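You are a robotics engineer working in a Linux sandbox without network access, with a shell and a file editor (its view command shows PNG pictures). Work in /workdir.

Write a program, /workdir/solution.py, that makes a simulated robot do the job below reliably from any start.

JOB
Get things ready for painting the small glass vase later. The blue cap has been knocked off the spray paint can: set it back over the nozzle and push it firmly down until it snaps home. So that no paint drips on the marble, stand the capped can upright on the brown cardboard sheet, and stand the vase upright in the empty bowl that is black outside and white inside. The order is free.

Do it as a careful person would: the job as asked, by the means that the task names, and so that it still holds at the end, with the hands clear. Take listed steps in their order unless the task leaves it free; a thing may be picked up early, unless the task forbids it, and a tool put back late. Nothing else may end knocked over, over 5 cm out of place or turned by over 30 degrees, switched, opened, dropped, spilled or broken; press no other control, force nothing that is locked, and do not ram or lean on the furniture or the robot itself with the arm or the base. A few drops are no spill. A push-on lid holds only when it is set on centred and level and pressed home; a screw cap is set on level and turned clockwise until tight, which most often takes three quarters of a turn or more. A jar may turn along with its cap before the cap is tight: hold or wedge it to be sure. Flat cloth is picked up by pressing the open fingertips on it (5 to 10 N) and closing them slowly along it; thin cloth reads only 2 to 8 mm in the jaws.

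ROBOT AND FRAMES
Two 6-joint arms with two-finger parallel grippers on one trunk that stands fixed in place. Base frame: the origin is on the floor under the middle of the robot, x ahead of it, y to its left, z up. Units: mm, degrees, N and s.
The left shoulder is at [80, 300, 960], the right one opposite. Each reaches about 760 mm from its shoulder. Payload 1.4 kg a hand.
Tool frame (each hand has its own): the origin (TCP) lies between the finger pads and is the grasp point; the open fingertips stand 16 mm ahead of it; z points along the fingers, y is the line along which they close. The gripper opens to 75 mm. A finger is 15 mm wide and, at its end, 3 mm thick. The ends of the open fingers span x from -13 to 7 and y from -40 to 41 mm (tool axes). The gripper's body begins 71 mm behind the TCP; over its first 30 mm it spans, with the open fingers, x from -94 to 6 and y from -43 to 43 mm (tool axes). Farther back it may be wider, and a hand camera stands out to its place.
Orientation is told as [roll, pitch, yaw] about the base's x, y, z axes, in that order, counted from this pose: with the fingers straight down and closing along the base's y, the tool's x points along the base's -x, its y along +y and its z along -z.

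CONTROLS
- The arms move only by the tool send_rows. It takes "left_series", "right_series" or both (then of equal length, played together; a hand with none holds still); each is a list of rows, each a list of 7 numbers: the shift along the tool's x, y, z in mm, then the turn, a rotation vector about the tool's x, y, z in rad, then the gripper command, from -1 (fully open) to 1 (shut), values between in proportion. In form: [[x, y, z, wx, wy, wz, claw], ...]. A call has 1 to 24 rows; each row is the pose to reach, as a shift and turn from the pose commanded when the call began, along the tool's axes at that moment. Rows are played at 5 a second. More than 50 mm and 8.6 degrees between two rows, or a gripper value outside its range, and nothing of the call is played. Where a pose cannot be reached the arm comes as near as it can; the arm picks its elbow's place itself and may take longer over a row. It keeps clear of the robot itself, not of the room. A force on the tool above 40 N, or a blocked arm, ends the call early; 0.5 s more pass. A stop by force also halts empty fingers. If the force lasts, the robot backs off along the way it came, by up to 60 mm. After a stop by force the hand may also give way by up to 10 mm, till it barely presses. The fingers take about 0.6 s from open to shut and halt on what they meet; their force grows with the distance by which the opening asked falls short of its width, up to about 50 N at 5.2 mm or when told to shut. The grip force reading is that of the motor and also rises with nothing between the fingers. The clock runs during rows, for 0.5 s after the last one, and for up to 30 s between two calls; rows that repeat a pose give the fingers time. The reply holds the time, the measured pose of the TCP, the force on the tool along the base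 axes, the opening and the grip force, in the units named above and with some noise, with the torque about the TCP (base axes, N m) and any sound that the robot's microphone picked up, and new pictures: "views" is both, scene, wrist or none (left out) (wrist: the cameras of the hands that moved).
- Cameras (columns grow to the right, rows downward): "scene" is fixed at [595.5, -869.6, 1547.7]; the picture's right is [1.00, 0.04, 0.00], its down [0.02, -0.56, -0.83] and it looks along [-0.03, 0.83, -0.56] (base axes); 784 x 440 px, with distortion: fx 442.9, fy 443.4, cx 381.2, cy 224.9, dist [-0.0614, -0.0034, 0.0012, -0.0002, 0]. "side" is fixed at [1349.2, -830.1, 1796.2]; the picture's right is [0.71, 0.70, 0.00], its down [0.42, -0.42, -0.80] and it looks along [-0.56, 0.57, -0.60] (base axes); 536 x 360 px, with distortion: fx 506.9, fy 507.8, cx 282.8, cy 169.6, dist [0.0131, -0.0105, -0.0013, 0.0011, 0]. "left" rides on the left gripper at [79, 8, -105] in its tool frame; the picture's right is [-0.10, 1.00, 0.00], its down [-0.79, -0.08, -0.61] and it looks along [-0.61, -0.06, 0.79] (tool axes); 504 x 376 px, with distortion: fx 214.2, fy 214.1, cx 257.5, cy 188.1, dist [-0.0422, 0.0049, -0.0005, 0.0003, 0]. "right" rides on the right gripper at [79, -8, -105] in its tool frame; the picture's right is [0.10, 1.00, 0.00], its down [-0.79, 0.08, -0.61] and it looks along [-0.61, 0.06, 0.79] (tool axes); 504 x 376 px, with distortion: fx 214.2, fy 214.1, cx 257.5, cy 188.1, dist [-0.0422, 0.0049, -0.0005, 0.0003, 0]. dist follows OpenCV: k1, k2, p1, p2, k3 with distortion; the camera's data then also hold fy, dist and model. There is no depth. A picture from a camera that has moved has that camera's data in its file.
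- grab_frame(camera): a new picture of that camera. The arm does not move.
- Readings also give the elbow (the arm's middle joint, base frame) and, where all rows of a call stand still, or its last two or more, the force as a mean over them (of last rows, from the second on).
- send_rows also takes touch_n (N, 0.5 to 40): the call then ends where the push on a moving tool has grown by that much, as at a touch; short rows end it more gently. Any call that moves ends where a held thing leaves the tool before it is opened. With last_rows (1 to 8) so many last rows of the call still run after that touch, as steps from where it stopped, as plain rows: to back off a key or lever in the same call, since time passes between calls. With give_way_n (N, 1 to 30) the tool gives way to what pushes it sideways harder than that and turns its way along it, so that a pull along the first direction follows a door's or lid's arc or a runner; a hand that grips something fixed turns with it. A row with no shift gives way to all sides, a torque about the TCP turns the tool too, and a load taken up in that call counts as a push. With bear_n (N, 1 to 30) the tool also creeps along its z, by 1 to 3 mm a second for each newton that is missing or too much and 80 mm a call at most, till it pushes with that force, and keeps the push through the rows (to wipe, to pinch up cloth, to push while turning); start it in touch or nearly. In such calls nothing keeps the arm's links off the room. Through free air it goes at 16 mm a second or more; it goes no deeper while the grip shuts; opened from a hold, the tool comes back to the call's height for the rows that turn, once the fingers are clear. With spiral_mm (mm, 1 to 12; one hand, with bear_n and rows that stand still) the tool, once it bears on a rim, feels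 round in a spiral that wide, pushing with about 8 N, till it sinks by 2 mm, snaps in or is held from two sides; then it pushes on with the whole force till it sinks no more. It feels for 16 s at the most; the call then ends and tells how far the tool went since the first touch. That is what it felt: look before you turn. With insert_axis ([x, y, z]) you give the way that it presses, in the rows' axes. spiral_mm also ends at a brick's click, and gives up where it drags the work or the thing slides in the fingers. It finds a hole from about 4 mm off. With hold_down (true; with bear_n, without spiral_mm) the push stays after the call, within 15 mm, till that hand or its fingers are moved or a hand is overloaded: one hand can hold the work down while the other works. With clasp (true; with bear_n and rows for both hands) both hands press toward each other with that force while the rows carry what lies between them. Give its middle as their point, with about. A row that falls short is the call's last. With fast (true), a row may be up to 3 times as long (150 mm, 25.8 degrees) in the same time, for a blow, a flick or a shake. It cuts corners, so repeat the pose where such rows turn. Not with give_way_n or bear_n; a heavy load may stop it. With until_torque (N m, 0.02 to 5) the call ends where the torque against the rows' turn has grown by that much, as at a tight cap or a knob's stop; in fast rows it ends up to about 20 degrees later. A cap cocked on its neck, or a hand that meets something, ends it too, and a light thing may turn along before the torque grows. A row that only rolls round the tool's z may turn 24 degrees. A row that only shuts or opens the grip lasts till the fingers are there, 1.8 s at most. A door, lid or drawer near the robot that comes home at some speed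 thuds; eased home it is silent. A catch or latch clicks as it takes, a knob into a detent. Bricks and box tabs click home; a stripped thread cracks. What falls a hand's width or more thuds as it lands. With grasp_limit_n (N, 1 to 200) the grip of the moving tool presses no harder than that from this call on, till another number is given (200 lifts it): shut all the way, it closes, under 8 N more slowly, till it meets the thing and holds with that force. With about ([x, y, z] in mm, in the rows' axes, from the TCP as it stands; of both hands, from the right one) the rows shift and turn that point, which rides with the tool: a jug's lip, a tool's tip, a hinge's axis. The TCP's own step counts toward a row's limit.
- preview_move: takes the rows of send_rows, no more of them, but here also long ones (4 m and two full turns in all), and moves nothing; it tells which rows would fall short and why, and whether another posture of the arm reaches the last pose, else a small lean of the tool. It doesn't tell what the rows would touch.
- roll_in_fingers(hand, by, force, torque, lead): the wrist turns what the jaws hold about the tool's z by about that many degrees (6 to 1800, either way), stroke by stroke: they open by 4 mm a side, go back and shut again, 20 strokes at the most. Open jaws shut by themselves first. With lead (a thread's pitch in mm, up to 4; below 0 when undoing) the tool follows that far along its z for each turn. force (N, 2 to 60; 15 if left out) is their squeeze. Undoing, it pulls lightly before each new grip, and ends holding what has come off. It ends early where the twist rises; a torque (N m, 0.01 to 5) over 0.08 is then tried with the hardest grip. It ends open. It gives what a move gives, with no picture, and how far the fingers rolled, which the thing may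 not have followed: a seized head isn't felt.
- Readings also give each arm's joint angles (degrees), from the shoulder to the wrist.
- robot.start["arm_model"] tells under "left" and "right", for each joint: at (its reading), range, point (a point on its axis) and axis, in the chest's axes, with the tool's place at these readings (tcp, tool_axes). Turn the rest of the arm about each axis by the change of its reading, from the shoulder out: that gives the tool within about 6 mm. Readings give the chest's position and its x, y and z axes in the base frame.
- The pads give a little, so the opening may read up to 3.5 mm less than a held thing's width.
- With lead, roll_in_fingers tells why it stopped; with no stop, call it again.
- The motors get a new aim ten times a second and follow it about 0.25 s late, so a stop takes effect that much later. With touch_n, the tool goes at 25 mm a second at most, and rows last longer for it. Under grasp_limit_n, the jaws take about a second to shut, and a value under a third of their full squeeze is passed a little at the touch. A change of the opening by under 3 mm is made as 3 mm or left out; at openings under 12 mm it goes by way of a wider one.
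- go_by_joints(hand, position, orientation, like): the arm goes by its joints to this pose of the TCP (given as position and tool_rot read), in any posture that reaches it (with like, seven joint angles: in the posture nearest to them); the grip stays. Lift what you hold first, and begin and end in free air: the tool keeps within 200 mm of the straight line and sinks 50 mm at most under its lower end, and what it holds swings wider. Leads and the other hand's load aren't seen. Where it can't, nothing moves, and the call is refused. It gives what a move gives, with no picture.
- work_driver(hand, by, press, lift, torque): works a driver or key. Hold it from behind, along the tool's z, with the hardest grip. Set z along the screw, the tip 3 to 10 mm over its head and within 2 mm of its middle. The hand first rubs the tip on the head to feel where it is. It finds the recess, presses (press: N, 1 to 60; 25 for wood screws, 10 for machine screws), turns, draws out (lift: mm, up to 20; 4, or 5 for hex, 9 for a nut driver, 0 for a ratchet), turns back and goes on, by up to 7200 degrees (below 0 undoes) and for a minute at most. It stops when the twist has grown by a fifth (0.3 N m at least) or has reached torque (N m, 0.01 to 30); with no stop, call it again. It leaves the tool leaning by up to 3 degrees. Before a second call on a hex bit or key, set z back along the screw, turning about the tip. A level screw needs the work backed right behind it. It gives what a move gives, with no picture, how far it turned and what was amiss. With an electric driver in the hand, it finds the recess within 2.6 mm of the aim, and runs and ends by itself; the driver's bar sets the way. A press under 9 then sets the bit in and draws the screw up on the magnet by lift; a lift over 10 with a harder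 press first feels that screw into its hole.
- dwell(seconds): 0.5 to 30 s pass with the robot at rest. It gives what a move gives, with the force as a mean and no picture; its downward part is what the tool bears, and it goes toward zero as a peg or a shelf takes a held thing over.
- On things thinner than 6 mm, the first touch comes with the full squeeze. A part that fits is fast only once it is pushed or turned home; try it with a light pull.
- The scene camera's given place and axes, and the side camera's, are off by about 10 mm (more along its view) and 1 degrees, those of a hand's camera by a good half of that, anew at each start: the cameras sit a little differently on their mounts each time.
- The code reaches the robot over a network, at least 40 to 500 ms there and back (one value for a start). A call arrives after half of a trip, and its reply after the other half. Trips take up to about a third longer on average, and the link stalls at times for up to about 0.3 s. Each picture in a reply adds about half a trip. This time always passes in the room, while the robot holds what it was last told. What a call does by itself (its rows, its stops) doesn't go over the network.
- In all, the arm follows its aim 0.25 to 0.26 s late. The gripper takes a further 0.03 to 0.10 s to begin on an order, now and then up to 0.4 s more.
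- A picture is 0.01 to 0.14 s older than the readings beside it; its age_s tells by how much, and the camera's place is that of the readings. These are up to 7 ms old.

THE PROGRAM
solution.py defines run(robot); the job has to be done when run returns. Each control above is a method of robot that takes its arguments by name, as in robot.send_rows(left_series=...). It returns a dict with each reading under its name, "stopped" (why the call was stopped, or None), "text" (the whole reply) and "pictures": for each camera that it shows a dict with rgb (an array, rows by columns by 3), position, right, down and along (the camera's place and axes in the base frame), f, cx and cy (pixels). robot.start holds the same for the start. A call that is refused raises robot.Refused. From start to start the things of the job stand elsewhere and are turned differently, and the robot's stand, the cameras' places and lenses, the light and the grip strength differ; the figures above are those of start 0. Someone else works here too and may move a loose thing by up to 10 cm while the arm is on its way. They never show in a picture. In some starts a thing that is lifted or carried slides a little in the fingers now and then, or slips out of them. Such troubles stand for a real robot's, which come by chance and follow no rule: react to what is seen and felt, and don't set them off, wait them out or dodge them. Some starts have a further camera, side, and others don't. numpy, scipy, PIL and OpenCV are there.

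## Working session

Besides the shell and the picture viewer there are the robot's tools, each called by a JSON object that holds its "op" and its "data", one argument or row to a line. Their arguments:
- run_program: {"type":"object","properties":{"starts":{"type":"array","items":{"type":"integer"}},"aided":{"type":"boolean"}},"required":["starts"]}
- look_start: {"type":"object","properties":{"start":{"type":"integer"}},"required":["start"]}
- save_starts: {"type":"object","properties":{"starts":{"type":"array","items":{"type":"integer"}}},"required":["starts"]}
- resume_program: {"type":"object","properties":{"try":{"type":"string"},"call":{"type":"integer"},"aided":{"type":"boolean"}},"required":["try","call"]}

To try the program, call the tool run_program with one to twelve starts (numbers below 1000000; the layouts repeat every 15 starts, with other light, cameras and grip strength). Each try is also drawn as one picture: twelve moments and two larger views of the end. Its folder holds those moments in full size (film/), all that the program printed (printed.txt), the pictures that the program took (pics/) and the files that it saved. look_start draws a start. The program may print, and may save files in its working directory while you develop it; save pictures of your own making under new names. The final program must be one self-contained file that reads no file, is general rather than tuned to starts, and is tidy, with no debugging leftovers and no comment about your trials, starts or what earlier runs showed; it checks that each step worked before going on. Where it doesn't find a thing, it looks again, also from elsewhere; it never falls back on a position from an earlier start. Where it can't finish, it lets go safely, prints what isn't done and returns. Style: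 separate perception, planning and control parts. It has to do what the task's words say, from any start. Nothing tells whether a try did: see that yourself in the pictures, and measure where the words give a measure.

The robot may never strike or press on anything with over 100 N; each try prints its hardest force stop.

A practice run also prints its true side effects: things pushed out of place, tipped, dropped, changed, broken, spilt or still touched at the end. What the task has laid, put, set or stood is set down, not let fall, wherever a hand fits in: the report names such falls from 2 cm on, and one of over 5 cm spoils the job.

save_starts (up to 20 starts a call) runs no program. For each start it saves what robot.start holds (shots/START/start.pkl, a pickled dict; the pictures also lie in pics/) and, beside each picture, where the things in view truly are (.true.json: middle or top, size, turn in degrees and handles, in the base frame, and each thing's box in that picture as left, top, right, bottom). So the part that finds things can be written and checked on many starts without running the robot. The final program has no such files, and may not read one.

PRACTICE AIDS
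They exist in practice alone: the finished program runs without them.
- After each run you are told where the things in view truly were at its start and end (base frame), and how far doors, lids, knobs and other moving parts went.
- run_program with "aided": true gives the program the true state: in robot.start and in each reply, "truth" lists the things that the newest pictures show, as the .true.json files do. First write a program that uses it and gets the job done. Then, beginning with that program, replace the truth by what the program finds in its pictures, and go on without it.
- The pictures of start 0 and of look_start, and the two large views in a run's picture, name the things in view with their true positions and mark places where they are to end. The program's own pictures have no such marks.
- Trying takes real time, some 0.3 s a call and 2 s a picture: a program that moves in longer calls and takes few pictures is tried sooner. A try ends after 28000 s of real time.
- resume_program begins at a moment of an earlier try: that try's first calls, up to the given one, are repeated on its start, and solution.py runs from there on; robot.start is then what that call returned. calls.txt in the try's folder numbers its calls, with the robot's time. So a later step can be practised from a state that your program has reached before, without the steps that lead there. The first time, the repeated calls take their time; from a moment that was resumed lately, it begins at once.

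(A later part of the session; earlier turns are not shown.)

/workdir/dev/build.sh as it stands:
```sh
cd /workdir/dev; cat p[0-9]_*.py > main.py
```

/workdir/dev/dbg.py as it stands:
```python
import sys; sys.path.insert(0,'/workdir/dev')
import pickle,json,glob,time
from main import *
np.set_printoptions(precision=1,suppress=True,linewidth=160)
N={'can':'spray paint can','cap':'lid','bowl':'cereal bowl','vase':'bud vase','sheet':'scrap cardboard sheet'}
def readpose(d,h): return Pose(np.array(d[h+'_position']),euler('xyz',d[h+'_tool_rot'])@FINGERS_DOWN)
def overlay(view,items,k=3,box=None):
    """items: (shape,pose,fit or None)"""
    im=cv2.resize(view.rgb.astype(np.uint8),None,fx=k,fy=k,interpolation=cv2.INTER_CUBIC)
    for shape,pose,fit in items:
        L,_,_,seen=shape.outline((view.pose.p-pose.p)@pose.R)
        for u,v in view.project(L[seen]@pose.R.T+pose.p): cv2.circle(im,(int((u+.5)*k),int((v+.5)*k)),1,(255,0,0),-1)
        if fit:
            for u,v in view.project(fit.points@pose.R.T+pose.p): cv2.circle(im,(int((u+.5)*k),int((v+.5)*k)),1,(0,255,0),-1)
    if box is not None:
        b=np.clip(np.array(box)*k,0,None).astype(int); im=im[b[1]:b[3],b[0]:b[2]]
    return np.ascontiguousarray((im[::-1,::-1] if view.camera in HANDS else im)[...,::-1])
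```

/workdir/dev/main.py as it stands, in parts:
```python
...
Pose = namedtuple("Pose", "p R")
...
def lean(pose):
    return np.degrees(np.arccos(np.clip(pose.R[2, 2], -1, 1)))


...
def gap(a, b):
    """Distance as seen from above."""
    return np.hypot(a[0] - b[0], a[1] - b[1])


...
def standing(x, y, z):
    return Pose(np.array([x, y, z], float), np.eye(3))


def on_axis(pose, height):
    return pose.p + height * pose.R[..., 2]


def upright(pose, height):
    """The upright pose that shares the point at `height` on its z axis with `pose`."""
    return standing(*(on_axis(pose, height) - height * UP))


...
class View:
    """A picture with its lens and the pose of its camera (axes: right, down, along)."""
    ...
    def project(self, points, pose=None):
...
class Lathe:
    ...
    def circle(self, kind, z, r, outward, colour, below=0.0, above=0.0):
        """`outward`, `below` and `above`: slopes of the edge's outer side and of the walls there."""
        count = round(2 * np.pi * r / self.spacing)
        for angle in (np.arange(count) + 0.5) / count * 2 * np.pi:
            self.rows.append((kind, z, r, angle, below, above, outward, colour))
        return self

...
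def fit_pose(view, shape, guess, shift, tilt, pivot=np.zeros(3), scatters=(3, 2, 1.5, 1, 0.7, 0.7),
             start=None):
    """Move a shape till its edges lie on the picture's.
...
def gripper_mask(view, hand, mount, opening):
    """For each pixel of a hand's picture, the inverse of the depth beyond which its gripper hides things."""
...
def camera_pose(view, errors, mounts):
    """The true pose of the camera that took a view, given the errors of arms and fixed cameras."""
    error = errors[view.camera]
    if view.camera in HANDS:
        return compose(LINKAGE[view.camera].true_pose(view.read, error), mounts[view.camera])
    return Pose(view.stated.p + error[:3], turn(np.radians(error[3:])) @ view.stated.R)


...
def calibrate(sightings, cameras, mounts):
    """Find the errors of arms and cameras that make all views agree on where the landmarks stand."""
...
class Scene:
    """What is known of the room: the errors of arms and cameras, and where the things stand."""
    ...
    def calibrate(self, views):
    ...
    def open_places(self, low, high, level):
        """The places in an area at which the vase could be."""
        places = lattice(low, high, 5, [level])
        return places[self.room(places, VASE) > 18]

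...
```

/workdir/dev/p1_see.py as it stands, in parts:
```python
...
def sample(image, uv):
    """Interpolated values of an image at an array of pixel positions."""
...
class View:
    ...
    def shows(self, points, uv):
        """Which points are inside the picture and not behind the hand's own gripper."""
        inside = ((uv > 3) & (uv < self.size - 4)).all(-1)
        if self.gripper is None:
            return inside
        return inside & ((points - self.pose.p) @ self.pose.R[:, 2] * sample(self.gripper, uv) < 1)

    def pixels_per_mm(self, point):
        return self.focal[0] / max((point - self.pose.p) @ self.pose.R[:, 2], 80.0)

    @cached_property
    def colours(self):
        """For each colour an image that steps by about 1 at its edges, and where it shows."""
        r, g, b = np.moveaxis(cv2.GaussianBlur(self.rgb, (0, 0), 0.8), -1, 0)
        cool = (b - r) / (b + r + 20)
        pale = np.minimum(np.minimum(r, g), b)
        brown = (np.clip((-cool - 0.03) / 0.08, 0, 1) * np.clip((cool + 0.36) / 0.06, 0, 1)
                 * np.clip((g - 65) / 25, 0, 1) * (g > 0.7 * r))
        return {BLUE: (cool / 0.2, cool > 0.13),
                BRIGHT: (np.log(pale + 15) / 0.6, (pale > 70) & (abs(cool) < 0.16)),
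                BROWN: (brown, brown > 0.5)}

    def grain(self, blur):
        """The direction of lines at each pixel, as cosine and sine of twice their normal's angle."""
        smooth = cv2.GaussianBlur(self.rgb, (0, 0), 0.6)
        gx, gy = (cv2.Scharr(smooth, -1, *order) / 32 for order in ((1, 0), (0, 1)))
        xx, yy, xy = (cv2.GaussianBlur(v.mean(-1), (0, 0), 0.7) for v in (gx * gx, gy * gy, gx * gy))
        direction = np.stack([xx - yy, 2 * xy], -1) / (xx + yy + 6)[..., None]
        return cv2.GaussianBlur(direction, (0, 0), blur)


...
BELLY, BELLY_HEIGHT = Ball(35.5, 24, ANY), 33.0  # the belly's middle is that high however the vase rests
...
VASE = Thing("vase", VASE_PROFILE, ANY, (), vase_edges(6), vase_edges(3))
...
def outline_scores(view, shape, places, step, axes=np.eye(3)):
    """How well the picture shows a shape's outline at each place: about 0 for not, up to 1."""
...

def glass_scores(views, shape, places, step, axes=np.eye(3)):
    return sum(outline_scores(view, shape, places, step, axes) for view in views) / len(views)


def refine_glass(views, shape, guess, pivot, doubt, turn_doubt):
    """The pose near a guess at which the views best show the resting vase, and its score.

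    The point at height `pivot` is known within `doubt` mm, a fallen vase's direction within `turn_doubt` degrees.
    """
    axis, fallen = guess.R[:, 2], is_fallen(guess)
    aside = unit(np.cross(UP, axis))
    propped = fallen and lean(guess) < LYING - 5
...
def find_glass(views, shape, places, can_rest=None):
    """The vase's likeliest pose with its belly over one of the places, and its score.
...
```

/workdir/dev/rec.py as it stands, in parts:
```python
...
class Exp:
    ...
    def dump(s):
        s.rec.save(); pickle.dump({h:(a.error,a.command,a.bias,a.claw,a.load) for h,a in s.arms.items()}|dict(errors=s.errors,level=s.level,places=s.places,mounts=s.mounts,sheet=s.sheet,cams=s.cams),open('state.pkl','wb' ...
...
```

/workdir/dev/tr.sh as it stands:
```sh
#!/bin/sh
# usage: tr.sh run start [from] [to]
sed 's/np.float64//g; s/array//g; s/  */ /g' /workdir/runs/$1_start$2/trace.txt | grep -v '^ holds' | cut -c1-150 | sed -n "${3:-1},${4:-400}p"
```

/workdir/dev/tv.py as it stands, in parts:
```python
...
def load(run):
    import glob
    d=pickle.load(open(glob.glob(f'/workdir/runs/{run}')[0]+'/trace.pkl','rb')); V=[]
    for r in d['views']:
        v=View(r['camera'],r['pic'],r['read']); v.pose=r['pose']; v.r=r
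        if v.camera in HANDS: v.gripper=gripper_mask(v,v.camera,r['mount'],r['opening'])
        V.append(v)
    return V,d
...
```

```bash
cd /workdir/dev; sh tr.sh 034 33 | sed -n '14,140p' | grep -v 'push\|lifted' | cut -c1-135
```

```text
 v13 in_hand can sup 0.69 [ 622.3 -180.1 931.8] lean [1.1 0.4] [-0.2 -0.1 -0. ] o 65.5 T 623,-171,927 /1
 carry_to right [ 621.4 -349.2 911.7] [call 52 t 98.1 cpu 78]
 v14 in_hand can sup 0.85 [ 620.7 -350.4 933.8] lean [-0.1 0.5] [ 0.1 -0.6 -1.2] o 65.1 T 622,-342,931 /0
 set_down right 25 [call 56 t 105.2 cpu 78]
 released can: T 625,-342,913 /0; cap: T 620,-70,910 /0; vase: T 564,101,910 /0;
 v15 ri sight can 0.89 [ 623. -348.4 912.3] T 625,-342,913 /0 
 put_cap_on [call 65 t 120.7 cpu 79]
 fetch cap [ 623. -348.4 1067.8] [call 65 t 120.7 cpu 79]
 fetch right cap right p58 a22 r0 [call 65 t 120.7 cpu 79]
 v16 ri sight cap 1.00 [619.3 -77.2 909.3] T 620,-70,910 /0 
 v17 ri sight cap 1.00 [620.1 -77.6 910.1] T 620,-70,910 /0 
 v18 ri sight cap 1.00 [619.8 -77.8 911.1] T 620,-70,910 /0 
 v19 ri sight cap 1.00 [621. -78.3 911.4] T 620,-70,910 /0 
 v20 ri sight cap 0.99 [621.6 -78.7 912.3] T 620,-70,910 /0 
 v21 in_hand cap sup 0.95 [621.1 -77.6 936.7] lean [ 0.6 -0.3] [-0.5 0.5 -0.1] o 61.0 T 620,-69,933 /0
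 carry_beside right can [call 85 t 147.0 cpu 80]
 staging [627. -76. 968.] [ 611. -252. 968.] aside [-17. 97.]
 v22 in_hand cap sup 0.95 [ 606.7 -251.8 933.3] lean [-0.1 0.1] [ 0.3 -0.3 -0. ] o 61.0 T 607,-243,932 /1
 v22 ri sight can 0.92 [ 624.3 -350.9 914.7] T 625,-342,913 /0 
 carry_over right right p58 a-5 r0 can [call 88 t 152.8 cpu 80]
 v23 in_hand cap sup 0.95 [ 604.8 -251.3 1121.8] lean [-0.1 -0.6] [-2.5 0. -0.9] o 61.0 T 604,-244,1121 /1
 v23 ri sight can 0.00 None T 625,-342,913 /0 
 v24 in_hand cap sup 0.91 [ 606.8 -349.9 1123.2] lean [-0.1 0.2] [-0. -0.2 -0.1] o 61.0 T 607,-342,1122 /1
 v24 ri sight can 0.00 None T 625,-342,913 /0 
 v25 in_hand cap sup 0.91 [ 627.5 -350.5 1113.3] lean [-1.3 0.1] [ 0.1 -0. 0.1] o 61.0 T 627,-343,1111 /2
 v25 ri sight can 0.00 None T 625,-342,913 /0 
 v26 in_hand cap sup 0.94 [ 625.3 -349.8 1095.5] lean [-0.8 0.2] [0.6 0.3 0.2] o 63.6 T 625,-342,1094 /1
 v26 ri sight can 0.00 None T 625,-342,913 /0 
 v27 in_hand cap sup 0.92 [ 624.1 -351.4 1085.7] lean [-0.1 -0.1] [0.1 0. 0. ] o 63.6 T 625,-344,1085 /0
 v27 ri sight can 0.97 [ 623.4 -349.3 914.5] T 625,-342,913 /0 
 v28 in_hand cap sup 0.94 [ 624.2 -349.9 1075.8] lean [ 0.4 -0.1] [-0.1 -0. -0.1] o 63.6 T 625,-344,1074 /0
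 v28 ri sight can 0.97 [ 623.6 -347.8 915.8] T 625,-342,913 /0 
 set_down right [call 112 t 182.2 cpu 81]
 released can: T 625,-342,913 /0; cap: T 624,-344,1069 /0; vase: T 564,101,910 /0;
 v29 ri sight can 0.99 [ 623. -347.4 913.5] T 625,-342,913 /0 
 cap_on_can True T 624,-344,1069 /0
 press_cap [call 119 t 192.6 cpu 81]
 v30 ri sight capped can 0.83 [ 623.7 -346.6 912.8] T 625,-342,913 /0 
 v31 ri sight capped can 0.71 [ 622.1 -348.8 914.5] T 625,-342,913 /0 
 >> 133 218.9 ['heard: snap']
 v32 ri sight capped can 0.87 [ 624.6 -346.5 912. ] T 625,-342,913 /0 
 can_is_on_sheet [call 139 t 229.4 cpu 82]
 glance sheet capped can [call 139 t 229.4 cpu 82]
 v33 ri sight sheet 0.93 [ 699.5 -402.9 905.4] T 702,-400,910 /0 
 v33 ri sight capped can 0.96 [ 623.1 -345.2 909.5] T 625,-342,913 /0 
 stand_can_on_sheet [call 143 t 233.6 cpu 82]
 move capped can [ 699.5 -402.9 908.9] [call 143 t 233.6 cpu 82]
 fetch capped can [ 699.5 -402.9 908.9] [call 143 t 233.6 cpu 82]
 fetch right capped can right p70 a-5 r0 [call 143 t 233.6 cpu 82]
 v34 ri sight capped can 0.95 [ 624.3 -345.1 909.6] T 625,-342,913 /0 
 v35 ri sight capped can 0.96 [ 625.2 -346.2 910.4] T 625,-342,913 /0 
 v36 ri sight capped can 0.88 [ 624.5 -348.3 911.8] T 625,-342,913 /0 
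 v37 ri sight capped can 0.86 [ 623.4 -348.8 912.6] T 625,-342,913 /0 
 v38 ri sight capped can 0.00 None T 625,-342,913 /0 
PRINT Setback: the capped can is not where it was
 released can: T 625,-342,913 /0; cap: T 625,-342,1068 /0; vase: T 564,101,910 /0;
 can_is_on_sheet [call 164 t 262.3 cpu 84]
 glance sheet capped can [call 164 t 262.3 cpu 84]
 v39 ri sight sheet 0.92 [ 699.9 -403.1 905.1] T 702,-400,910 /0 
 search capped can [ 622.4 -346. 909. ] T 625,-342,913 /0 
 stand_can_on_sheet [call 190 t 291.8 cpu 88]
 move capped can [ 699.9 -403.1 908.6] [call 190 t 291.8 cpu 88]
 fetch capped can [ 699.9 -403.1 908.6] [call 190 t 291.8 cpu 88]
 fetch right capped can right p70 a-5 r0 [call 190 t 291.8 cpu 89]
 v48 ri sight capped can 0.98 [ 625.2 -346.9 909.5] T 625,-342,913 /0 
 v49 ri sight capped can 0.96 [ 625.3 -347.4 910.5] T 625,-342,913 /0 
 v50 ri sight capped can 0.91 [ 624.5 -348.4 911.8] T 625,-342,913 /0 
 v51 ri sight capped can 0.85 [ 623.3 -349. 912.3] T 625,-342,913 /0 
 v52 ri sight capped can 0.00 None T 625,-342,913 /0 
PRINT Setback: the capped can is not where it was
 released can: T 625,-342,913 /0; cap: T 625,-342,1068 /0; vase: T 564,101,910 /0;
 can_is_on_sheet [call 210 t 325.1 cpu 90]
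 glance sheet capped can [call 210 t 325.1 cpu 90]
 v53 ri sight sheet 0.92 [ 699.8 -403.4 905.4] T 702,-400,910 /0 
 search capped can [ 622. -345.2 909.7] T 625,-342,913 /0 
 stand_can_on_sheet [call 236 t 355.0 cpu 95]
 move capped can [ 699.8 -403.4 908.9] [call 236 t 355.0 cpu 95]
 fetch capped can [ 699.8 -403.4 908.9] [call 236 t 355.0 cpu 95]
 fetch right capped can right p70 a-5 r0 [call 236 t 355.0 cpu 95]
 v62 ri sight capped can 0.98 [ 625.3 -346.9 909.8] T 625,-342,913 /0 
 v63 ri sight capped can 0.94 [ 625.2 -347.7 910.6] T 625,-342,913 /0 
 v64 ri sight capped can 0.91 [ 624.5 -348.2 911.9] T 625,-342,913 /0 
 v65 ri sight capped can 0.84 [ 623.4 -348.6 912.5] T 625,-342,913 /0 
 v66 ri sight capped can 0.72 [ 622.7 -349.7 913.1] T 625,-342,913 /0 
 v67 in_hand capped can sup 0.70 [ 620.8 -349.9 937.3] lean [1. 0.3] [-0.5 -0.6 0. ] o 64.9 T 623,-342,934 /1
 carry_to right [ 699.8 -403.4 908.9] [call 256 t 385.2 cpu 97]
 v68 in_hand capped can sup 0.69 [ 699.5 -403.1 932.9] lean [-0.5 -0.5] [ 1.2 0.7 -2.8] o 64.9 T 700,-395,929 /1
 set_down right 25 [call 260 t 391.2 cpu 97]
 released can: T 704,-397,913 /0; cap: T 704,-397,1068 /0; vase: T 564,101,910 /0;
 v69 ri sight capped can 0.85 [ 702.9 -403.6 913.8] T 704,-397,913 /0 
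 can_is_on_sheet [call 269 t 406.9 cpu 97]
 glance sheet capped can [call 269 t 406.9 cpu 97]
 v70 ri sight sheet 0.93 [ 700.2 -402.3 905.2] T 702,-400,910 /0 
 v70 ri sight capped can 0.97 [ 704.1 -399.4 908.4] T 704,-397,913 /0 
 vase_is_in_bowl [call 273 t 411.1 cpu 98]
 glance bowl [call 273 t 411.1 cpu 98]
 v71 le sight bowl 0.91 [721.2 54.8 907. ] T 723,60,910 /0 
 stand_vase_in_bowl [call 277 t 417.0 cpu 98]
 fetch vase [721.2 54.8 915. ] [call 277 t 417.0 cpu 98]
 fetch left vase left p82 a-22 r0 [call 277 t 417.0 cpu 98]
 v72 le sight vase 0.54 [567.7 98.7 907.9] T 564,101,910 /0 rival 0.54 [569. 99. 907.9]
 v73 le sight vase 0.53 [571.3 100.5 907.9] T 564,101,910 /0 rival 0.53 [570.7 100.7 907.9]
 v74 le sight vase 0.49 [569.3 102.4 909.5] T 564,101,910 /0 rival 0.44 [571.3 101.5 907.9]
 v75 le sight vase 0.68 [566.9 103.6 909.5] T 564,101,910 /0 rival 0.68 [567.3 103.4 909.5]
 v76 le sight vase 0.59 [566.4 102.7 909.5] T 564,101,910 /0 rival 0.59 [565.9 102.6 909.5]
 v77 in_hand vase sup 0.60 [569.9 101.7 940.6] lean [-0.8 0.4] [0. 0. 0.] o 38.2 T 567,100,940 /1
 carry_beside left bowl [call 297 t 452.5 cpu 110]
 staging [ 572. 101. 1035.] [ 671. 171. 1030.] aside [-54. 118.]
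 >> 298 459.9 ['stopped in row 12 (left hand): the held thing left the tool; the commanded pose is now the measured one']
PRINT Setback: stopped in row 12 (left hand): the held thing left the tool; the commanded pose is now the measured one
 released can: T 704,-397,913 /0; cap: T 704,-397,1068 /0; vase: T 644,152,910 /0;
 vase_is_in_bowl [call 304 t 472.4 cpu 110]
 glance bowl [call 304 t 472.4 cpu 110]
 v78 le sight bowl 0.89 [722.8 53.9 906.7] T 723,60,910 /0 
 vase_in_bowl False rival 0.11 [680.8 79.9 914.7] T 644,152,910 /0
```

```bash
cd /workdir/dev; python3 - <<'E'
import glob,re,numpy as np
out=[]
for f in sorted(glob.glob('/workdir/runs/0[23]*/trace.txt')):
    e=[l for l in open(f) if l.startswith('END')]
    if not e: continue
    T={m[0]:np.array(m[1:4],float).tolist()+[m[4]] for m in re.findall(r'(\w+): T (-?\d+),(-?\d+),(\d+) /(\w+)',e[0])}
    if 'vase' in T and 'bowl' in T:
        d=np.array(T['vase'][:3])-T['bowl'][:3]
        if np.hypot(*d[:2])<50: out.append((round(np.hypot(*d[:2]),1),int(d[0]),int(d[1]),int(d[2]),T['vase'][3]))
print(len(out),sorted(out)[-22:]); print(np.mean([o[1:3] for o in out],0),np.std([o[1:3] for o in out],0))
E
cat tv.py; python3 - <<'E'
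import sys; sys.path.insert(0,'/workdir/dev')
import pickle,numpy as np,cv2
d=pickle.load(open('/workdir/runs/034_start41/trace.pkl','rb'))
import main as M
ims=[]
for v in d['views'][:8]:
    V=M.View(v['camera'],v['pic'],v['read']); im=np.ascontiguousarray(np.asarray(v['pic']['rgb'])[...,::-1])
    V.pose=v['pose']; uv=V.project(np.array([389,234,968.]))
    cv2.circle(im,tuple(int(x) for x in np.clip(uv,-999,999)),4,(0,0,255),1)
    ims.append(cv2.resize(im,(420,313)))
while len(ims)<8: ims.append(ims[0]*0)
cv2.imwrite('/workdir/dev/o.png',np.vstack([np.hstack(ims[:4]),np.hstack(ims[4:8])]))
print([v['camera'] for v in d['views'][:8]])
E
```

```text
39 [(np.float64(7.6), -3, -7, 8, '0'), (np.float64(7.8), -6, -5, 8, '0'), (np.float64(8.0), 0, -8, 8, '0'), (np.float64(8.1), -4, -7, 8, '0'), (np.float64(8.2), -2, -8, 8, '0'), (np.float64(8.2), 2, -8, 8, '0'), (np.float64(8.5), -3, -8, 8, '0'), (np.float64(8.6), -7, -5, 8, '0'), (np.float64(8.6), -5, -7, 8, '0'), (np.float64(8.9), -8, -4, 8, '0'), (np.float64(9.1), -1, -9, 8, '0'), (np.float64(9.2), -6, -7, 8, '0'), (np.float64(9.4), -8, -5, 8, '0'), (np.float64(9.8), -4, -9, 8, '0'), (np.float64(10.0), 0, -10, 8, '0'), (np.float64(10.0), 0, -10, 8, '0'), (np.float64(11.4), -11, -3, 8, '0'), (np.float64(11.4), -9, -7, 8, '0'), (np.float64(13.4), 6, -12, 8, '0'), (np.float64(13.5), 9, -10, 8, '0'), (np.float64(13.6), -4, -13, 8, '0'), (np.float64(25.5), -25, 5, -12, '60')]
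[-2.56410256 -5.74358974] [5.38180635 3.53530145]
from dbg import *
def load(run):
    import glob
    d=pickle.load(open(glob.glob(f'/workdir/runs/{run}')[0]+'/trace.pkl','rb')); V=[]
    for r in d['views']:
        v=View(r['camera'],r['pic'],r['read']); v.pose=r['pose']; v.r=r
        if v.camera in HANDS: v.gripper=gripper_mask(v,v.camera,r['mount'],r['opening'])
        V.append(v)
    return V,d
def tpos(v,n):
    t=v.r['truth'][n]; return np.array([*t['centre'][:2],t['foot_top_z'][0]])
def crop(v,p,items,H=116,k=3,m=14,size=None):
    uv=v.project(np.array([p+[x,y,z] for x in(-36,36) for y in(-36,36) for z in(0,H)])); b=np.r_[uv.min(0)-m,uv.max(0)+m]
    im=overlay(v,items,k,b)
    if size: s=size/im.shape[0]; im=cv2.resize(im,None,fx=s,fy=s,interpolation=cv2.INTER_AREA if s<1 else cv2.INTER_CUBIC)[:size]
    return im
def grid(rows):
    rows=[np.hstack([cv2.copyMakeBorder(i,0,max(j.shape[0] for j in r)-i.shape[0],0,3,cv2.BORDER_CONSTANT) for i in r]) for r in rows]; W=max(r.shape[1] for r in rows)
    return np.vstack([cv2.copyMakeBorder(r,0,3,0,W-r.shape[1],cv2.BORDER_CONSTANT) for r in rows])
['left', 'left', 'left', 'right', 'right', 'right', 'scene', 'side']
```

View /workdir/dev/o.png

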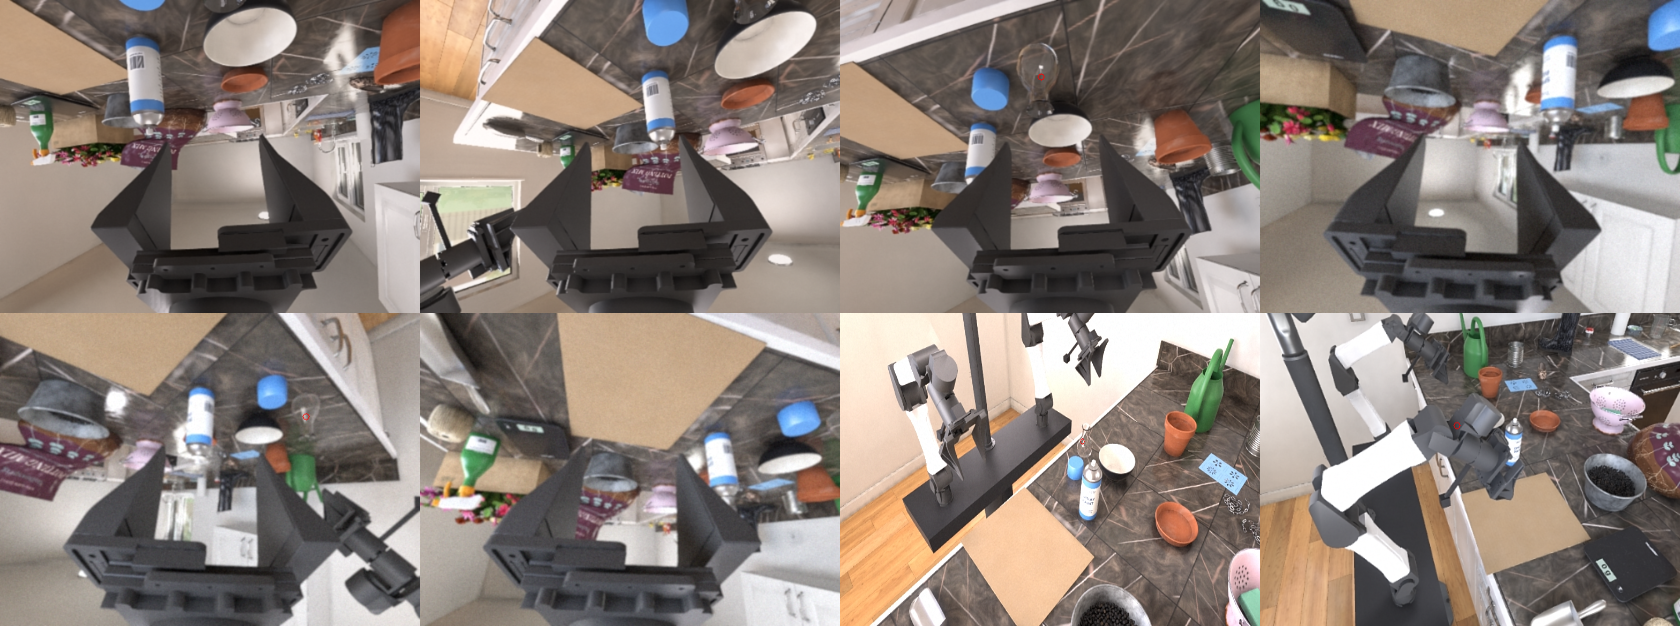

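```bash
cd /workdir/dev; cat > sv.py <<'E'
"""cache of calibrated surveys"""
import sys,glob,os,pickle,numpy as np
sys.path.insert(0,'/workdir/dev')
import main as M
class L:
    def __init__(s,cams): s.readings={'pictures':dict.fromkeys(cams)}
def views_of(d):
    V=[]
    for r in d['views']:
        v=M.View(r['camera'],r['pic'],r['read']); v.pose=M.Pose(*r['pose']); v.r=r
        if v.camera in M.HANDS: v.gripper=M.gripper_mask(v,v.camera,M.Pose(*r['mount']),r['opening'])
        V.append(v)
    return V
def survey(run):
    d=pickle.load(open(f'/workdir/runs/{run}/trace.pkl','rb')); V=views_of(d)
    n=6
    while n<len(V) and V[n].camera not in M.HANDS: n+=1
    sc=M.Scene(L([v.camera for v in V[:n]])); sc.mounts={v.camera:M.Pose(*v.r['mount']) for v in V[:6]}
    f=f'/workdir/dev/cache/{run}.pkl'
    if not os.path.exists(f):
        sc.calibrate(V[:n]); pickle.dump((sc.errors,sc.level,{t.name:tuple(p) for t,p in sc.poses.items()}),open(f,'wb'))
    sc.errors,sc.level,ps=pickle.load(open(f,'rb'))
    sc.poses={t:M.Pose(*ps[t.name]) for t in M.LANDMARKS if t.name in ps}; sc.stands=[p.p for p in sc.poses.values()]
    for v in V[:n]: v.pose=M.camera_pose(v,sc.errors,sc.mounts)
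    return sc,V,n,d
def runs(*ids): return [p.split('/')[-2] for i in ids for p in sorted(glob.glob(f'/workdir/runs/{i}_*/trace.pkl'))]
if __name__=='__main__':
    os.makedirs('/workdir/dev/cache',exist_ok=True)
    for r in runs(*sys.argv[2:])[int(sys.argv[1])::2]: survey(r)
E
export OMP_NUM_THREADS=1 OPENBLAS_NUM_THREADS=1; time (python3 sv.py 0 024 031 034 & python3 sv.py 1 024 031 034; wait); ls cache | wc -l
```

```text
48
real	5m31.623s
user	10m10.674s
sys	0m14.138s
```

```bash
cd /workdir/dev; python3 - <<'E'
def sub(f,a,b,n=1):
    s=open(f).read(); assert s.count(a)==n,(f,a,s.count(a)); open(f,'w').write(s.replace(a,b))
f='p1_see.py'
sub(f,'''def glass_scores(views, shape, places, step, axes=np.eye(3)):
    return sum(outline_scores(view, shape, places, step, axes) for view in views) / len(views)
''','''def glass_scores(views, shape, places, step, axes=np.eye(3)):
    """How well the views that take in each place show a shape there; strong colour counts against clear glass."""
    bellies = places + BELLY_HEIGHT * axes[..., 2] * (shape is not BELLY)
    total = count = tint = 0
    for view in views:
        uv = view.project(bellies)
        shown = view.shows(bellies, uv)
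        total = total + outline_scores(view, shape, places, step, axes)
        count, tint = count + shown, tint + shown * sample(view.saturation, uv)
    return total / (count + 1) * (1 + 1 / len(views)) - np.maximum(0, tint / (count + 1) - 0.3)
''')
sub(f,'''    def grain(self, blur):''','''    @cached_property
    def saturation(self):
        smooth = cv2.GaussianBlur(self.rgb, (0, 0), 2)
        return np.ptp(smooth, axis=-1) / (smooth.max(-1) + 20)

    def grain(self, blur):''')
E
sh build.sh; cat > sv2.py <<'E'
from sv import *
import time
for run in runs(*sys.argv[2:])[int(sys.argv[1])::2]:
    sc,V,n,d=survey(run); t=V[n-1].r['truth']['vase']['centre']; t0=time.time()
    pl=sc.open_places(*sc.AREA,sc.level)
    p,s=M.find_glass(V[:n],M.VASE.fine,pl); t1=time.time()-t0
    far=pl[M.gap(pl.T,t)>60]
    p2,s2=M.find_glass(V[:n],M.VASE.fine,far); p3,s3=M.find_glass(V[:n],M.VASE.fine,far,sc.can_rest)
    b=np.array([*t[:2],943.]); sat=[float(M.sample(v.saturation,v.project(b[None]))[0]) for v in V[:n] if v.shows(b,v.project(b))] if 0 else [float(M.sample(v.saturation,v.project(b[None]))[0]) for v in V[:n] if v.shows(b[None],v.project(b[None]))[0]]
    print(run[1:].replace('_start',':'),n,len(sat),'err %.0f sc %.2f | up %.2f any %.2f'%(M.gap(p.p,t),s,s2,s3),M.on_axis(p3,33)[:2].round(),'sat %.2f t %.0f'%(np.mean(sat),t1),flush=True)
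E
export OMP_NUM_THREADS=1 OPENBLAS_NUM_THREADS=1; python3 sv2.py 0 024 031 034 > o0.txt & python3 sv2.py 1 024 031 034 > o1.txt; wait; sort o0.txt o1.txt
```

```text
24:15 8 8 err 2 sc 0.47 | up 0.17 any 0.39 [ 589. -597.] sat 0.07 t 8
24:16 8 8 err 1 sc 0.56 | up 0.16 any 0.35 [ 550. -508.] sat 0.07 t 9
24:17 8 7 err 5 sc 0.52 | up 0.20 any 0.27 [ 580. -542.] sat 0.05 t 6
24:18 8 8 err 2 sc 0.46 | up 0.14 any 0.36 [ 643. -560.] sat 0.08 t 7
24:19 8 8 err 1 sc 0.49 | up 0.20 any 0.34 [ 434. -582.] sat 0.06 t 7
24:20 8 8 err 2 sc 0.54 | up 0.15 any 0.34 [ 551. -588.] sat 0.11 t 6
24:21 8 7 err 6 sc 0.50 | up 0.20 any 0.29 [ 750. -524.] sat 0.12 t 7
24:22 8 7 err 9 sc 0.61 | up 0.08 any 0.35 [ 609. -584.] sat 0.07 t 6
24:23 8 8 err 7 sc 0.49 | up 0.14 any 0.31 [ 551. -565.] sat 0.08 t 6
24:24 8 7 err 1 sc 0.62 | up 0.10 any 0.32 [ 808. -536.] sat 0.10 t 7
24:25 8 8 err 3 sc 0.50 | up 0.13 any 0.27 [ 818. -537.] sat 0.05 t 5
24:26 8 4 err 4 sc 0.56 | up 0.13 any 0.28 [ 705. -450.] sat 0.06 t 6
31:27 8 5 err 7 sc 0.62 | up 0.07 any 0.29 [874. 385.] sat 0.06 t 5
31:28 8 8 err 4 sc 0.49 | up 0.10 any 0.34 [ 631. -522.] sat 0.11 t 7
31:29 8 5 err 3 sc 0.58 | up 0.14 any 0.32 [ 779. -508.] sat 0.04 t 6
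31:30 8 8 err 7 sc 0.48 | up 0.09 any 0.29 [ 618. -517.] sat 0.05 t 6
31:31 8 8 err 3 sc 0.46 | up 0.15 any 0.31 [ 551. -510.] sat 0.05 t 7
31:32 8 8 err 4 sc 0.51 | up 0.06 any 0.38 [ 528. -576.] sat 0.07 t 6
31:33 8 8 err 4 sc 0.47 | up 0.11 any 0.40 [ 612. -566.] sat 0.06 t 5
31:34 8 8 err 4 sc 0.47 | up 0.17 any 0.32 [ 445. -593.] sat 0.09 t 7
31:35 8 8 err 3 sc 0.55 | up 0.16 any 0.30 [ 501. -506.] sat 0.04 t 5
31:36 8 7 err 1 sc 0.43 | up 0.19 any 0.30 [584. 367.] sat 0.04 t 7
31:37 8 7 err 2 sc 0.61 | up 0.08 any 0.31 [805. 296.] sat 0.07 t 7
31:38 8 8 err 7 sc 0.48 | up 0.11 any 0.30 [ 664. -516.] sat 0.11 t 7
34:1 8 8 err 2 sc 0.52 | up 0.14 any 0.39 [ 557. -509.] sat 0.05 t 6
34:22 8 7 err 9 sc 0.61 | up 0.08 any 0.32 [ 610. -585.] sat 0.08 t 6
34:33 8 8 err 3 sc 0.48 | up 0.12 any 0.41 [ 640. -564.] sat 0.06 t 7
34:39 8 7 err 1 sc 0.56 | up 0.15 any 0.27 [ 811. -538.] sat 0.13 t 7
34:4 8 8 err 7 sc 0.45 | up 0.17 any 0.30 [ 498. -511.] sat 0.06 t 7
34:40 8 7 err 4 sc 0.50 | up 0.15 any 0.29 [ 827. -581.] sat 0.04 t 5
34:41 8 4 err 5 sc 0.47 | up 0.24 any 0.37 [ 421. -579.] sat 0.10 t 5
34:5 8 8 err 4 sc 0.53 | up 0.13 any 0.30 [ 604. -503.] sat 0.07 t 7
```

```bash
cd /workdir/dev; cat > sv3.py <<'E'
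from sv import *
TH={t.name:t for t in (M.CAN,M.CAP,M.CAPPED,M.BOWL,M.VASE,M.SHEET)}
def true_belly(t):
    return np.array(t['centre'])
def events(run):
    d=pickle.load(open(f'/workdir/runs/{run}/trace.pkl','rb')); V=views_of(d); cams=[v.camera for v in V]
    for i in range(6,len(V)-6):
        if cams[i:i+7]==['left']*3+['right']*3+['scene']:
            n=8 if i+7<len(V) and cams[i+7]=='side' else 7
            yield i,V[i:i+n]
if __name__=='__main__':
  for run in runs(*sys.argv[2:])[int(sys.argv[1])::2]:
    for i,W in events(run):
        r=W[-1].r; t=r['truth']['vase']
        if 'vase' in r['poses'] or t['tilt']<10: continue
        sc=M.Scene(L([])); sc.poses={TH[k]:M.Pose(*p) for k,p in r['poses'].items()}; sc.level=r['level']
        c=np.array(t['centre']); lo,hi=np.maximum(c[:2]-350,sc.AREA[0]),np.minimum(c[:2]+350,sc.AREA[1])
        pl=sc.open_places(lo,hi,sc.level)
        p,s=M.find_glass(W,M.VASE.fine,pl,sc.can_rest); p2,s2=M.find_glass(W,M.VASE.fine,pl[M.gap(pl.T,c)>90],sc.can_rest)
        print(run[1:].replace('_start',':'),i,c.astype(int),t['tilt'],'| err %.0f lean %.0f sc %.2f | rival %.2f'%(M.gap(M.on_axis(p,58),c),M.lean(p),s,s2),M.on_axis(p2,33)[:2].round(),flush=True)
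E
export OMP_NUM_THREADS=1 OPENBLAS_NUM_THREADS=1; python3 sv3.py 0 028 029 030 > o0.txt & python3 sv3.py 1 028 029 030 > o1.txt; wait; sort o0.txt o1.txt
```

```text
Still running in the background as job /tmp/bash_jobs.1000/f8f8509a0c60 (pid 8389).
```

```bash
cd /workdir/dev; sort o0.txt o1.txt | awk '{k=$1" "$3$4$5; if(!(k in s)){s[k]=1; print}}' | cut -c1-100
```

```text
28:14 19 [580 263 940] 100 | err 2 lean 100 sc 0.46 | rival 0.25 [570. 425.]
28:4 36 [717  -9 940] 100 | err 5 lean 100 sc 0.54 | rival 0.28 [ 836. -354.]
28:9 30 [683 215 940] 100 | err 27 lean 100 sc 0.45 | rival 0.26 [595. 452.]
29:10 19 [596  84 940] 100 | err 4 lean 100 sc 0.49 | rival 0.27 [791.  18.]
29:10 35 [571  89 940] 100 | err 4 lean 100 sc 0.45 | rival 0.25 [790.  15.]
29:12 103 [553 283 940] 100 | err 13 lean 100 sc 0.58 | rival 0.30 [879. 393.]
29:2 115 [539  97 940] 100 | err 3 lean 100 sc 0.49 | rival 0.29 [763. 144.]
29:2 19 [589 278 940] 100 | err 4 lean 100 sc 0.56 | rival 0.25 [770. 227.]
29:2 35 [594 277 939] 100 | err 4 lean 100 sc 0.55 | rival 0.25 [771. 227.]
29:2 51 [564 232 940] 100 | err 5 lean 100 sc 0.51 | rival 0.26 [771. 228.]
29:2 67 [569 215 940] 100 | err 3 lean 100 sc 0.50 | rival 0.30 [757. 145.]
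29:2 83 [556 154 940] 100 | err 5 lean 100 sc 0.48 | rival 0.28 [756. 140.]
29:3 19 [544 109 940] 100 | err 3 lean 100 sc 0.45 | rival 0.30 [541. 419.]
29:6 19 [626 -32 940] 100 | err 11 lean 100 sc 0.31 | rival 0.21 [436.  84.]
29:7 19 [616 370 940] 100 | err 5 lean 100 sc 0.65 | rival 0.41 [527. 435.]
29:7 31 [558 412 940] 100 | err 17 lean 100 sc 0.61 | rival 0.25 [533. 124.]
29:7 43 [547 429 940] 100 | err 20 lean 100 sc 0.59 | rival 0.28 [808. 299.]
30:0 19 [675 107 940] 100 | err 6 lean 100 sc 0.48 | rival 0.27 [823.  18.]
30:12 116 [582 343 940] 100 | err 20 lean 100 sc 0.51 | rival 0.30 [840. 395.]
30:12 30 [534 331 940] 100 | err 3 lean 100 sc 0.72 | rival 0.29 [840. 395.]
30:12 52 [605 435 940] 100 | err 8 lean 100 sc 0.64 | rival 0.30 [840. 395.]
30:12 76 [500 300 940] 100 | err 4 lean 100 sc 0.53 | rival 0.30 [840. 394.]
30:2 19 [560 266 940] 100 | err 3 lean 100 sc 0.47 | rival 0.29 [760. 144.]
30:2 41 [557 347 940] 100 | err 14 lean 100 sc 0.47 | rival 0.26 [772. 226.]
```

```bash
cd /workdir/dev; cat > sv4.py <<'E'
from sv import *
import re
rows=[]
for run in runs('024','031','034'):
    txt=open(f'/workdir/runs/{run}/trace.txt').read()
    if 'set_down left' not in txt: continue
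    part=txt[txt.rindex('fetch left vase'):]
    ids=[int(m) for m in re.findall(r'v(\d+) le sight vase',part)][:5]
    d=pickle.load(open(f'/workdir/runs/{run}/trace.pkl','rb')); V=views_of(d)
    if len(ids)<5 or 'in_hand vase' not in part: continue
    r=V[ids[-1]+1].r; tv=np.array(V[ids[-1]].r['truth']['vase']['centre'][:2]); tb=np.array(r['truth']['bowl']['centre'][:2])
    ev=np.array(r['poses']['vase'][0][:2])-tv; old=np.array(r['poses']['bowl'][0])
    e=txt[txt.rindex('END'):]; T={m[0]:np.array(m[1:3],float) for m in re.findall(r'(\w+): T (-?\d+),(-?\d+),(\d+)',e)}
    end=T['vase']-T['bowl']; row=[end,old[:2]-tb-ev]
    for i in ids[:4]:
        f=M.fit_pose(V[i],M.BOWL.fine,M.standing(*old),(12,12,3),0.7,68*M.UP,(5,4,3,2,1.5,1,0.7,0.7))
        row.append(end+M.upright(f.pose,68).p[:2]-old[:2] if f and f.support>0.6 else np.full(2,np.nan))
    rows.append(row); print(run[1:].replace('_start',':'),*[np.round(x).tolist() for x in row])
R=np.array(rows); print(np.nanmean(R,0).round(1).tolist(),np.nanstd(R,0).round(1).tolist(),np.isfinite(R[...,0]).sum(0))
E
python3 sv4.py | sed 's/\.0//g; s/\[nan, nan\]/-/g'
```

```text
24:15 [-9, -7] [-6, -2] [-6, -3] [-11, -3] [-11, -12] -
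24:16 [-1, -9] [-3, -6] [7, -8] [-8, -4] [-5, -2] -
24:17 [-4, -6] [-5, -5] [-9, -5] [-4, -4] [-5, -4] [-16, -5]
24:18 [-7, -5] [-6, -3] [-16, -1] [-22, -1] [-21, -3] -
24:19 [-1, -4] [-4, -5] [2, -0] [4, 1] [1, 1] -
24:20 [-4, -9] [-3, -6] [-17, -4] [-17, -5] [-13, -7] -
24:21 [-25, 5] [-4, -9] [-21, 11] - - -
24:23 [1, -7] [-3, -8] [4, -4] [4, -3] [-1, -1] -
24:25 [-3, -7] [-4, -7] [-2, -6] [1, -5] [-4, 0] -
24:26 [0, 0] [-4, -3] [-0, 2] [1, 2] [-2, 2] -
31:27 [0, -8] [-1, -6] [-2, -6] [-0, -7] [-4, -8] -
31:28 [0, -10] [-1, -9] [0, -10] [4, -6] [-3, -4] -
31:29 [0, -10] [1, -5] [-4, -7] [-4, -10] [-9, -6] -
31:30 [-4, -13] [-3, -10] [1, -6] [-4, -6] [-9, -15] -
31:31 [-8, -5] [-8, -2] [2, -5] [-8, -1] [-15, 3] -
31:32 [-4, -7] [-6, -5] [-6, -7] [-8, -6] [-7, -5] -
31:33 [-6, -7] [-3, -6] [-4, -4] [-5, -3] [-12, 2] -
31:34 [-1, -4] [-5, -2] [1, -1] [4, 0] [3, 0] -
31:35 [2, -8] [0, -7] [1, -7] [1, -4] [-2, -3] -
31:36 [-2, -4] [-5, -6] [1, 1] [4, 3] - -
31:37 [-6, -5] [-4, -5] [-3, -4] [-2, -0] [-14, 3] -
31:38 [-3, -8] [-5, -9] [-0, -4] [1, -4] [-5, -1] -
34:1 [-8, -4] [-7, -0] [-6, -4] [-7, 0] [-18, 4] -
34:22 [-11, -3] [2, -4] [-19, -1] [-16, -3] [-26, -2] -
34:33 [6, -12] [-4, -10] [10, -7] [11, -8] [-3, -4] -
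34:39 [4, -5] [1, -4] [3, -4] [2, -5] [1, -4] -
34:4 [1, -1] [-3, -2] [4, 4] [6, 5] [2, -11] -
34:5 [9, -10] [-0, -7] [10, -8] [10, -5] [3, -5] -
[[-3, -6.2], [-3.3, -5.5], [-2.5, -3.5], [-2.4, -3.1], [-7, -3], [-16.5, -4.7]] [[6.1, 3.7], [2.4, 2.5], [7.8, 4.1], [7.8, 3.3], [7.4, 4.7], [0, 0]] [28 28 28 27 26  1]
```

```bash
cd /workdir/dev; grep -n "poses.pop\|del self.scene.poses\|del self.poses" p[0-9]_*.py; cat pl.py; cat y2.py
```

```text
p2_scene.py:51:        self.poses.pop(thing, None)
p2_scene.py:125:        self.poses.pop(CAP, None)
p2_scene.py:138:        self.poses.pop(CAP)
p2_scene.py:139:        self.poses[CAPPED] = self.poses.pop(CAN)
p2_scene.py:142:        self.poses[CAN] = self.poses.pop(CAPPED)
p5_job.py:70:            del self.scene.poses[thing]
p5_job.py:250:                self.scene.poses.pop(self.thing, None)
p5_job.py:330:                del self.scene.poses[thing]
p5_job.py:454:        self.scene.poses.pop(VASE, None)
import sys,pickle; sys.path.insert(0,'/workdir/dev')
from main import *
np.set_printoptions(precision=0,suppress=True,linewidth=200)
LAY={0:((724,-92),(620,-20),(530,47),(770,229),(655,-349,-175)),1:((493,-118),(570,-20),(488,81),(696,52),(645,-345,0)),2:((604,-118),(570,-20),(523,183),(685,194),(602,-376,0)),3:((624,-171),(620,-70),(564,101),(723,60),(702,-400,0)),4:((531,-155),(470,-20),(561,76),(548,254),(545,-345,0)),5:((505,-114),(570,-20),(520,191),(671,164),(645,-345,0)),6:((549,-117),(520,-20),(633,61),(561,250),(595,-345,0)),7:((558,-64),(620,30),(534,220),(711,260),(713,-317,2)),8:((550,-112),(620,-20),(596,207),(751,143),(648,-348,0)),9:((617,-141),(570,-20),(496,183),(710,104),(575,-385,87)),10:((669,-108),(570,-20),(558,185),(709,83),(645,-345,0)),11:((563,25),(420,130),(389,234),(546,240),(483,-223,0)),12:((596,-76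),(470,-20),(437,223),(617,157),(545,-345,0)),13:((706,-121),(620,-20),(545,136),(722,181),(720,-361,0)),14:((605,-62),(520,30),(431,201),(653,143),(581,-315,0))}
class S(Scene):
    def __init__(s,k):
        s.errors={h:np.zeros(9) for h in HANDS}; s.level=910; s.stands=[np.array([*p[:2],910.]) for p in LAY[k]]
        a=LAY[k]; s.poses={t:standing(*p,910) for t,p in zip((CAN,CAP,VASE,BOWL),a)}; s.poses[SHEET]=Pose(np.array([*a[4][:2],910.]),euler('z',a[4][2]))
def W(w): return w and f'{w.hand[0]}{w.pitch:.0f}/{w.azimuth:.0f}'
if __name__=='__main__':
  for k in LAY:
    s=S(k); P=Planner(s); sh=s.poses[SHEET]; spot=P.capping_spot(sh); can=s.poses[CAN].p
    inplace=P.can_be_capped(can,10) and P.grasp(CAP,s.poses[CAP].p,can+CAP_SEAT*UP)
    o=f'{k} spot {(spot-sh.p)[:2]} off {off_middle(sh,spot):.2f} inplace {W(inplace)} can {W(P.grasp(CAN,can,spot))}'
    s.poses[CAN]=standing(*spot); o+=f' cap {W(P.grasp(CAP,s.poses[CAP].p,spot+CAP_SEAT*UP))}'; s.join_cap()
    o+=f' press {W(P.press(spot+CAPPED.height*UP))} mid {W(P.grasp(CAPPED,spot,sh.p))}'
    fl=s.poses[BOWL].p+8*UP; w=P.grasp(VASE,s.poses[VASE].p,fl); o+=f' vase {W(w)}'
    if w: o+=f' set {P.setting(w.hand,w.pitch,VASE,fl)[0]:.0f} look {P.slack("left",overlook("left",fl)):.0f} {P.slack("right",overlook("right",sh.p)):.0f}'
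    print(o)
import sys; sys.path.insert(0,'/workdir/dev')
import importlib.util
spec=importlib.util.spec_from_file_location('tw','/workdir/dev/trace.py'); T=importlib.util.module_from_spec(spec); spec.loader.exec_module(T)
M=T.M
from main import *
def go(robot):
    rng=np.random.default_rng(int(np.asarray(robot.start['pictures']['scene']['rgb']).sum())%100000)
    job=M.Job(robot); job.survey(); sc=job.scene; P=job.planner
    hand=job.hands['left']; arm=hand.arm
    def once(f):
        done=[]
        def work(): f(); done.append(1)
        return job.pursue(lambda:bool(done),work)
    edge=sc.poses[CAP].p[0]-120; v,b=sc.poses[VASE].p,sc.poses[BOWL].p
    for i in range(5000):
        c=v+rng.uniform(0,.6)*(b-v)+rng.normal(size=3)*[40,40,0]; az=bearing('left',c)+rng.normal()*80; c[2]=sc.level
        if min(sc.room(c+d*heading(az),VASE) for d in(0,50,100,130))>48 and min(c[0],(c+130*heading(az))[0])>edge+50 and sc.room(c-50*heading(az),VASE)>35 and gap(c,LINKAGE['left'].base)<600: break
    print('topple at',c.round(),'rel',round(az-bearing('left',c)))
    once(lambda:job.move(VASE,c))
    def topple():
        c=sc.poses[VASE].p; R=tool_axes(bearing('left',c),48); at=lambda d,z:Pose(c+d*heading(az)+z*UP-R@[0,0,10],R)
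        arm.grip(0.9); arm.move(at(-50,170)); arm.move(at(-50,100)); arm.move(at(38,96),30); arm.move(at(20,170)); arm.grip(OPEN); hand.park()
    if sc.poses.get(VASE) and not is_fallen(sc.poses[VASE]): once(topple)
    sc.poses.pop(VASE,None); T.log('TOPPLED',T.STATE['rec'].n)
    print('result',job.pursue(job.vase_is_in_bowl,job.stand_vase_in_bowl))
M.run=go
run=T.run
```

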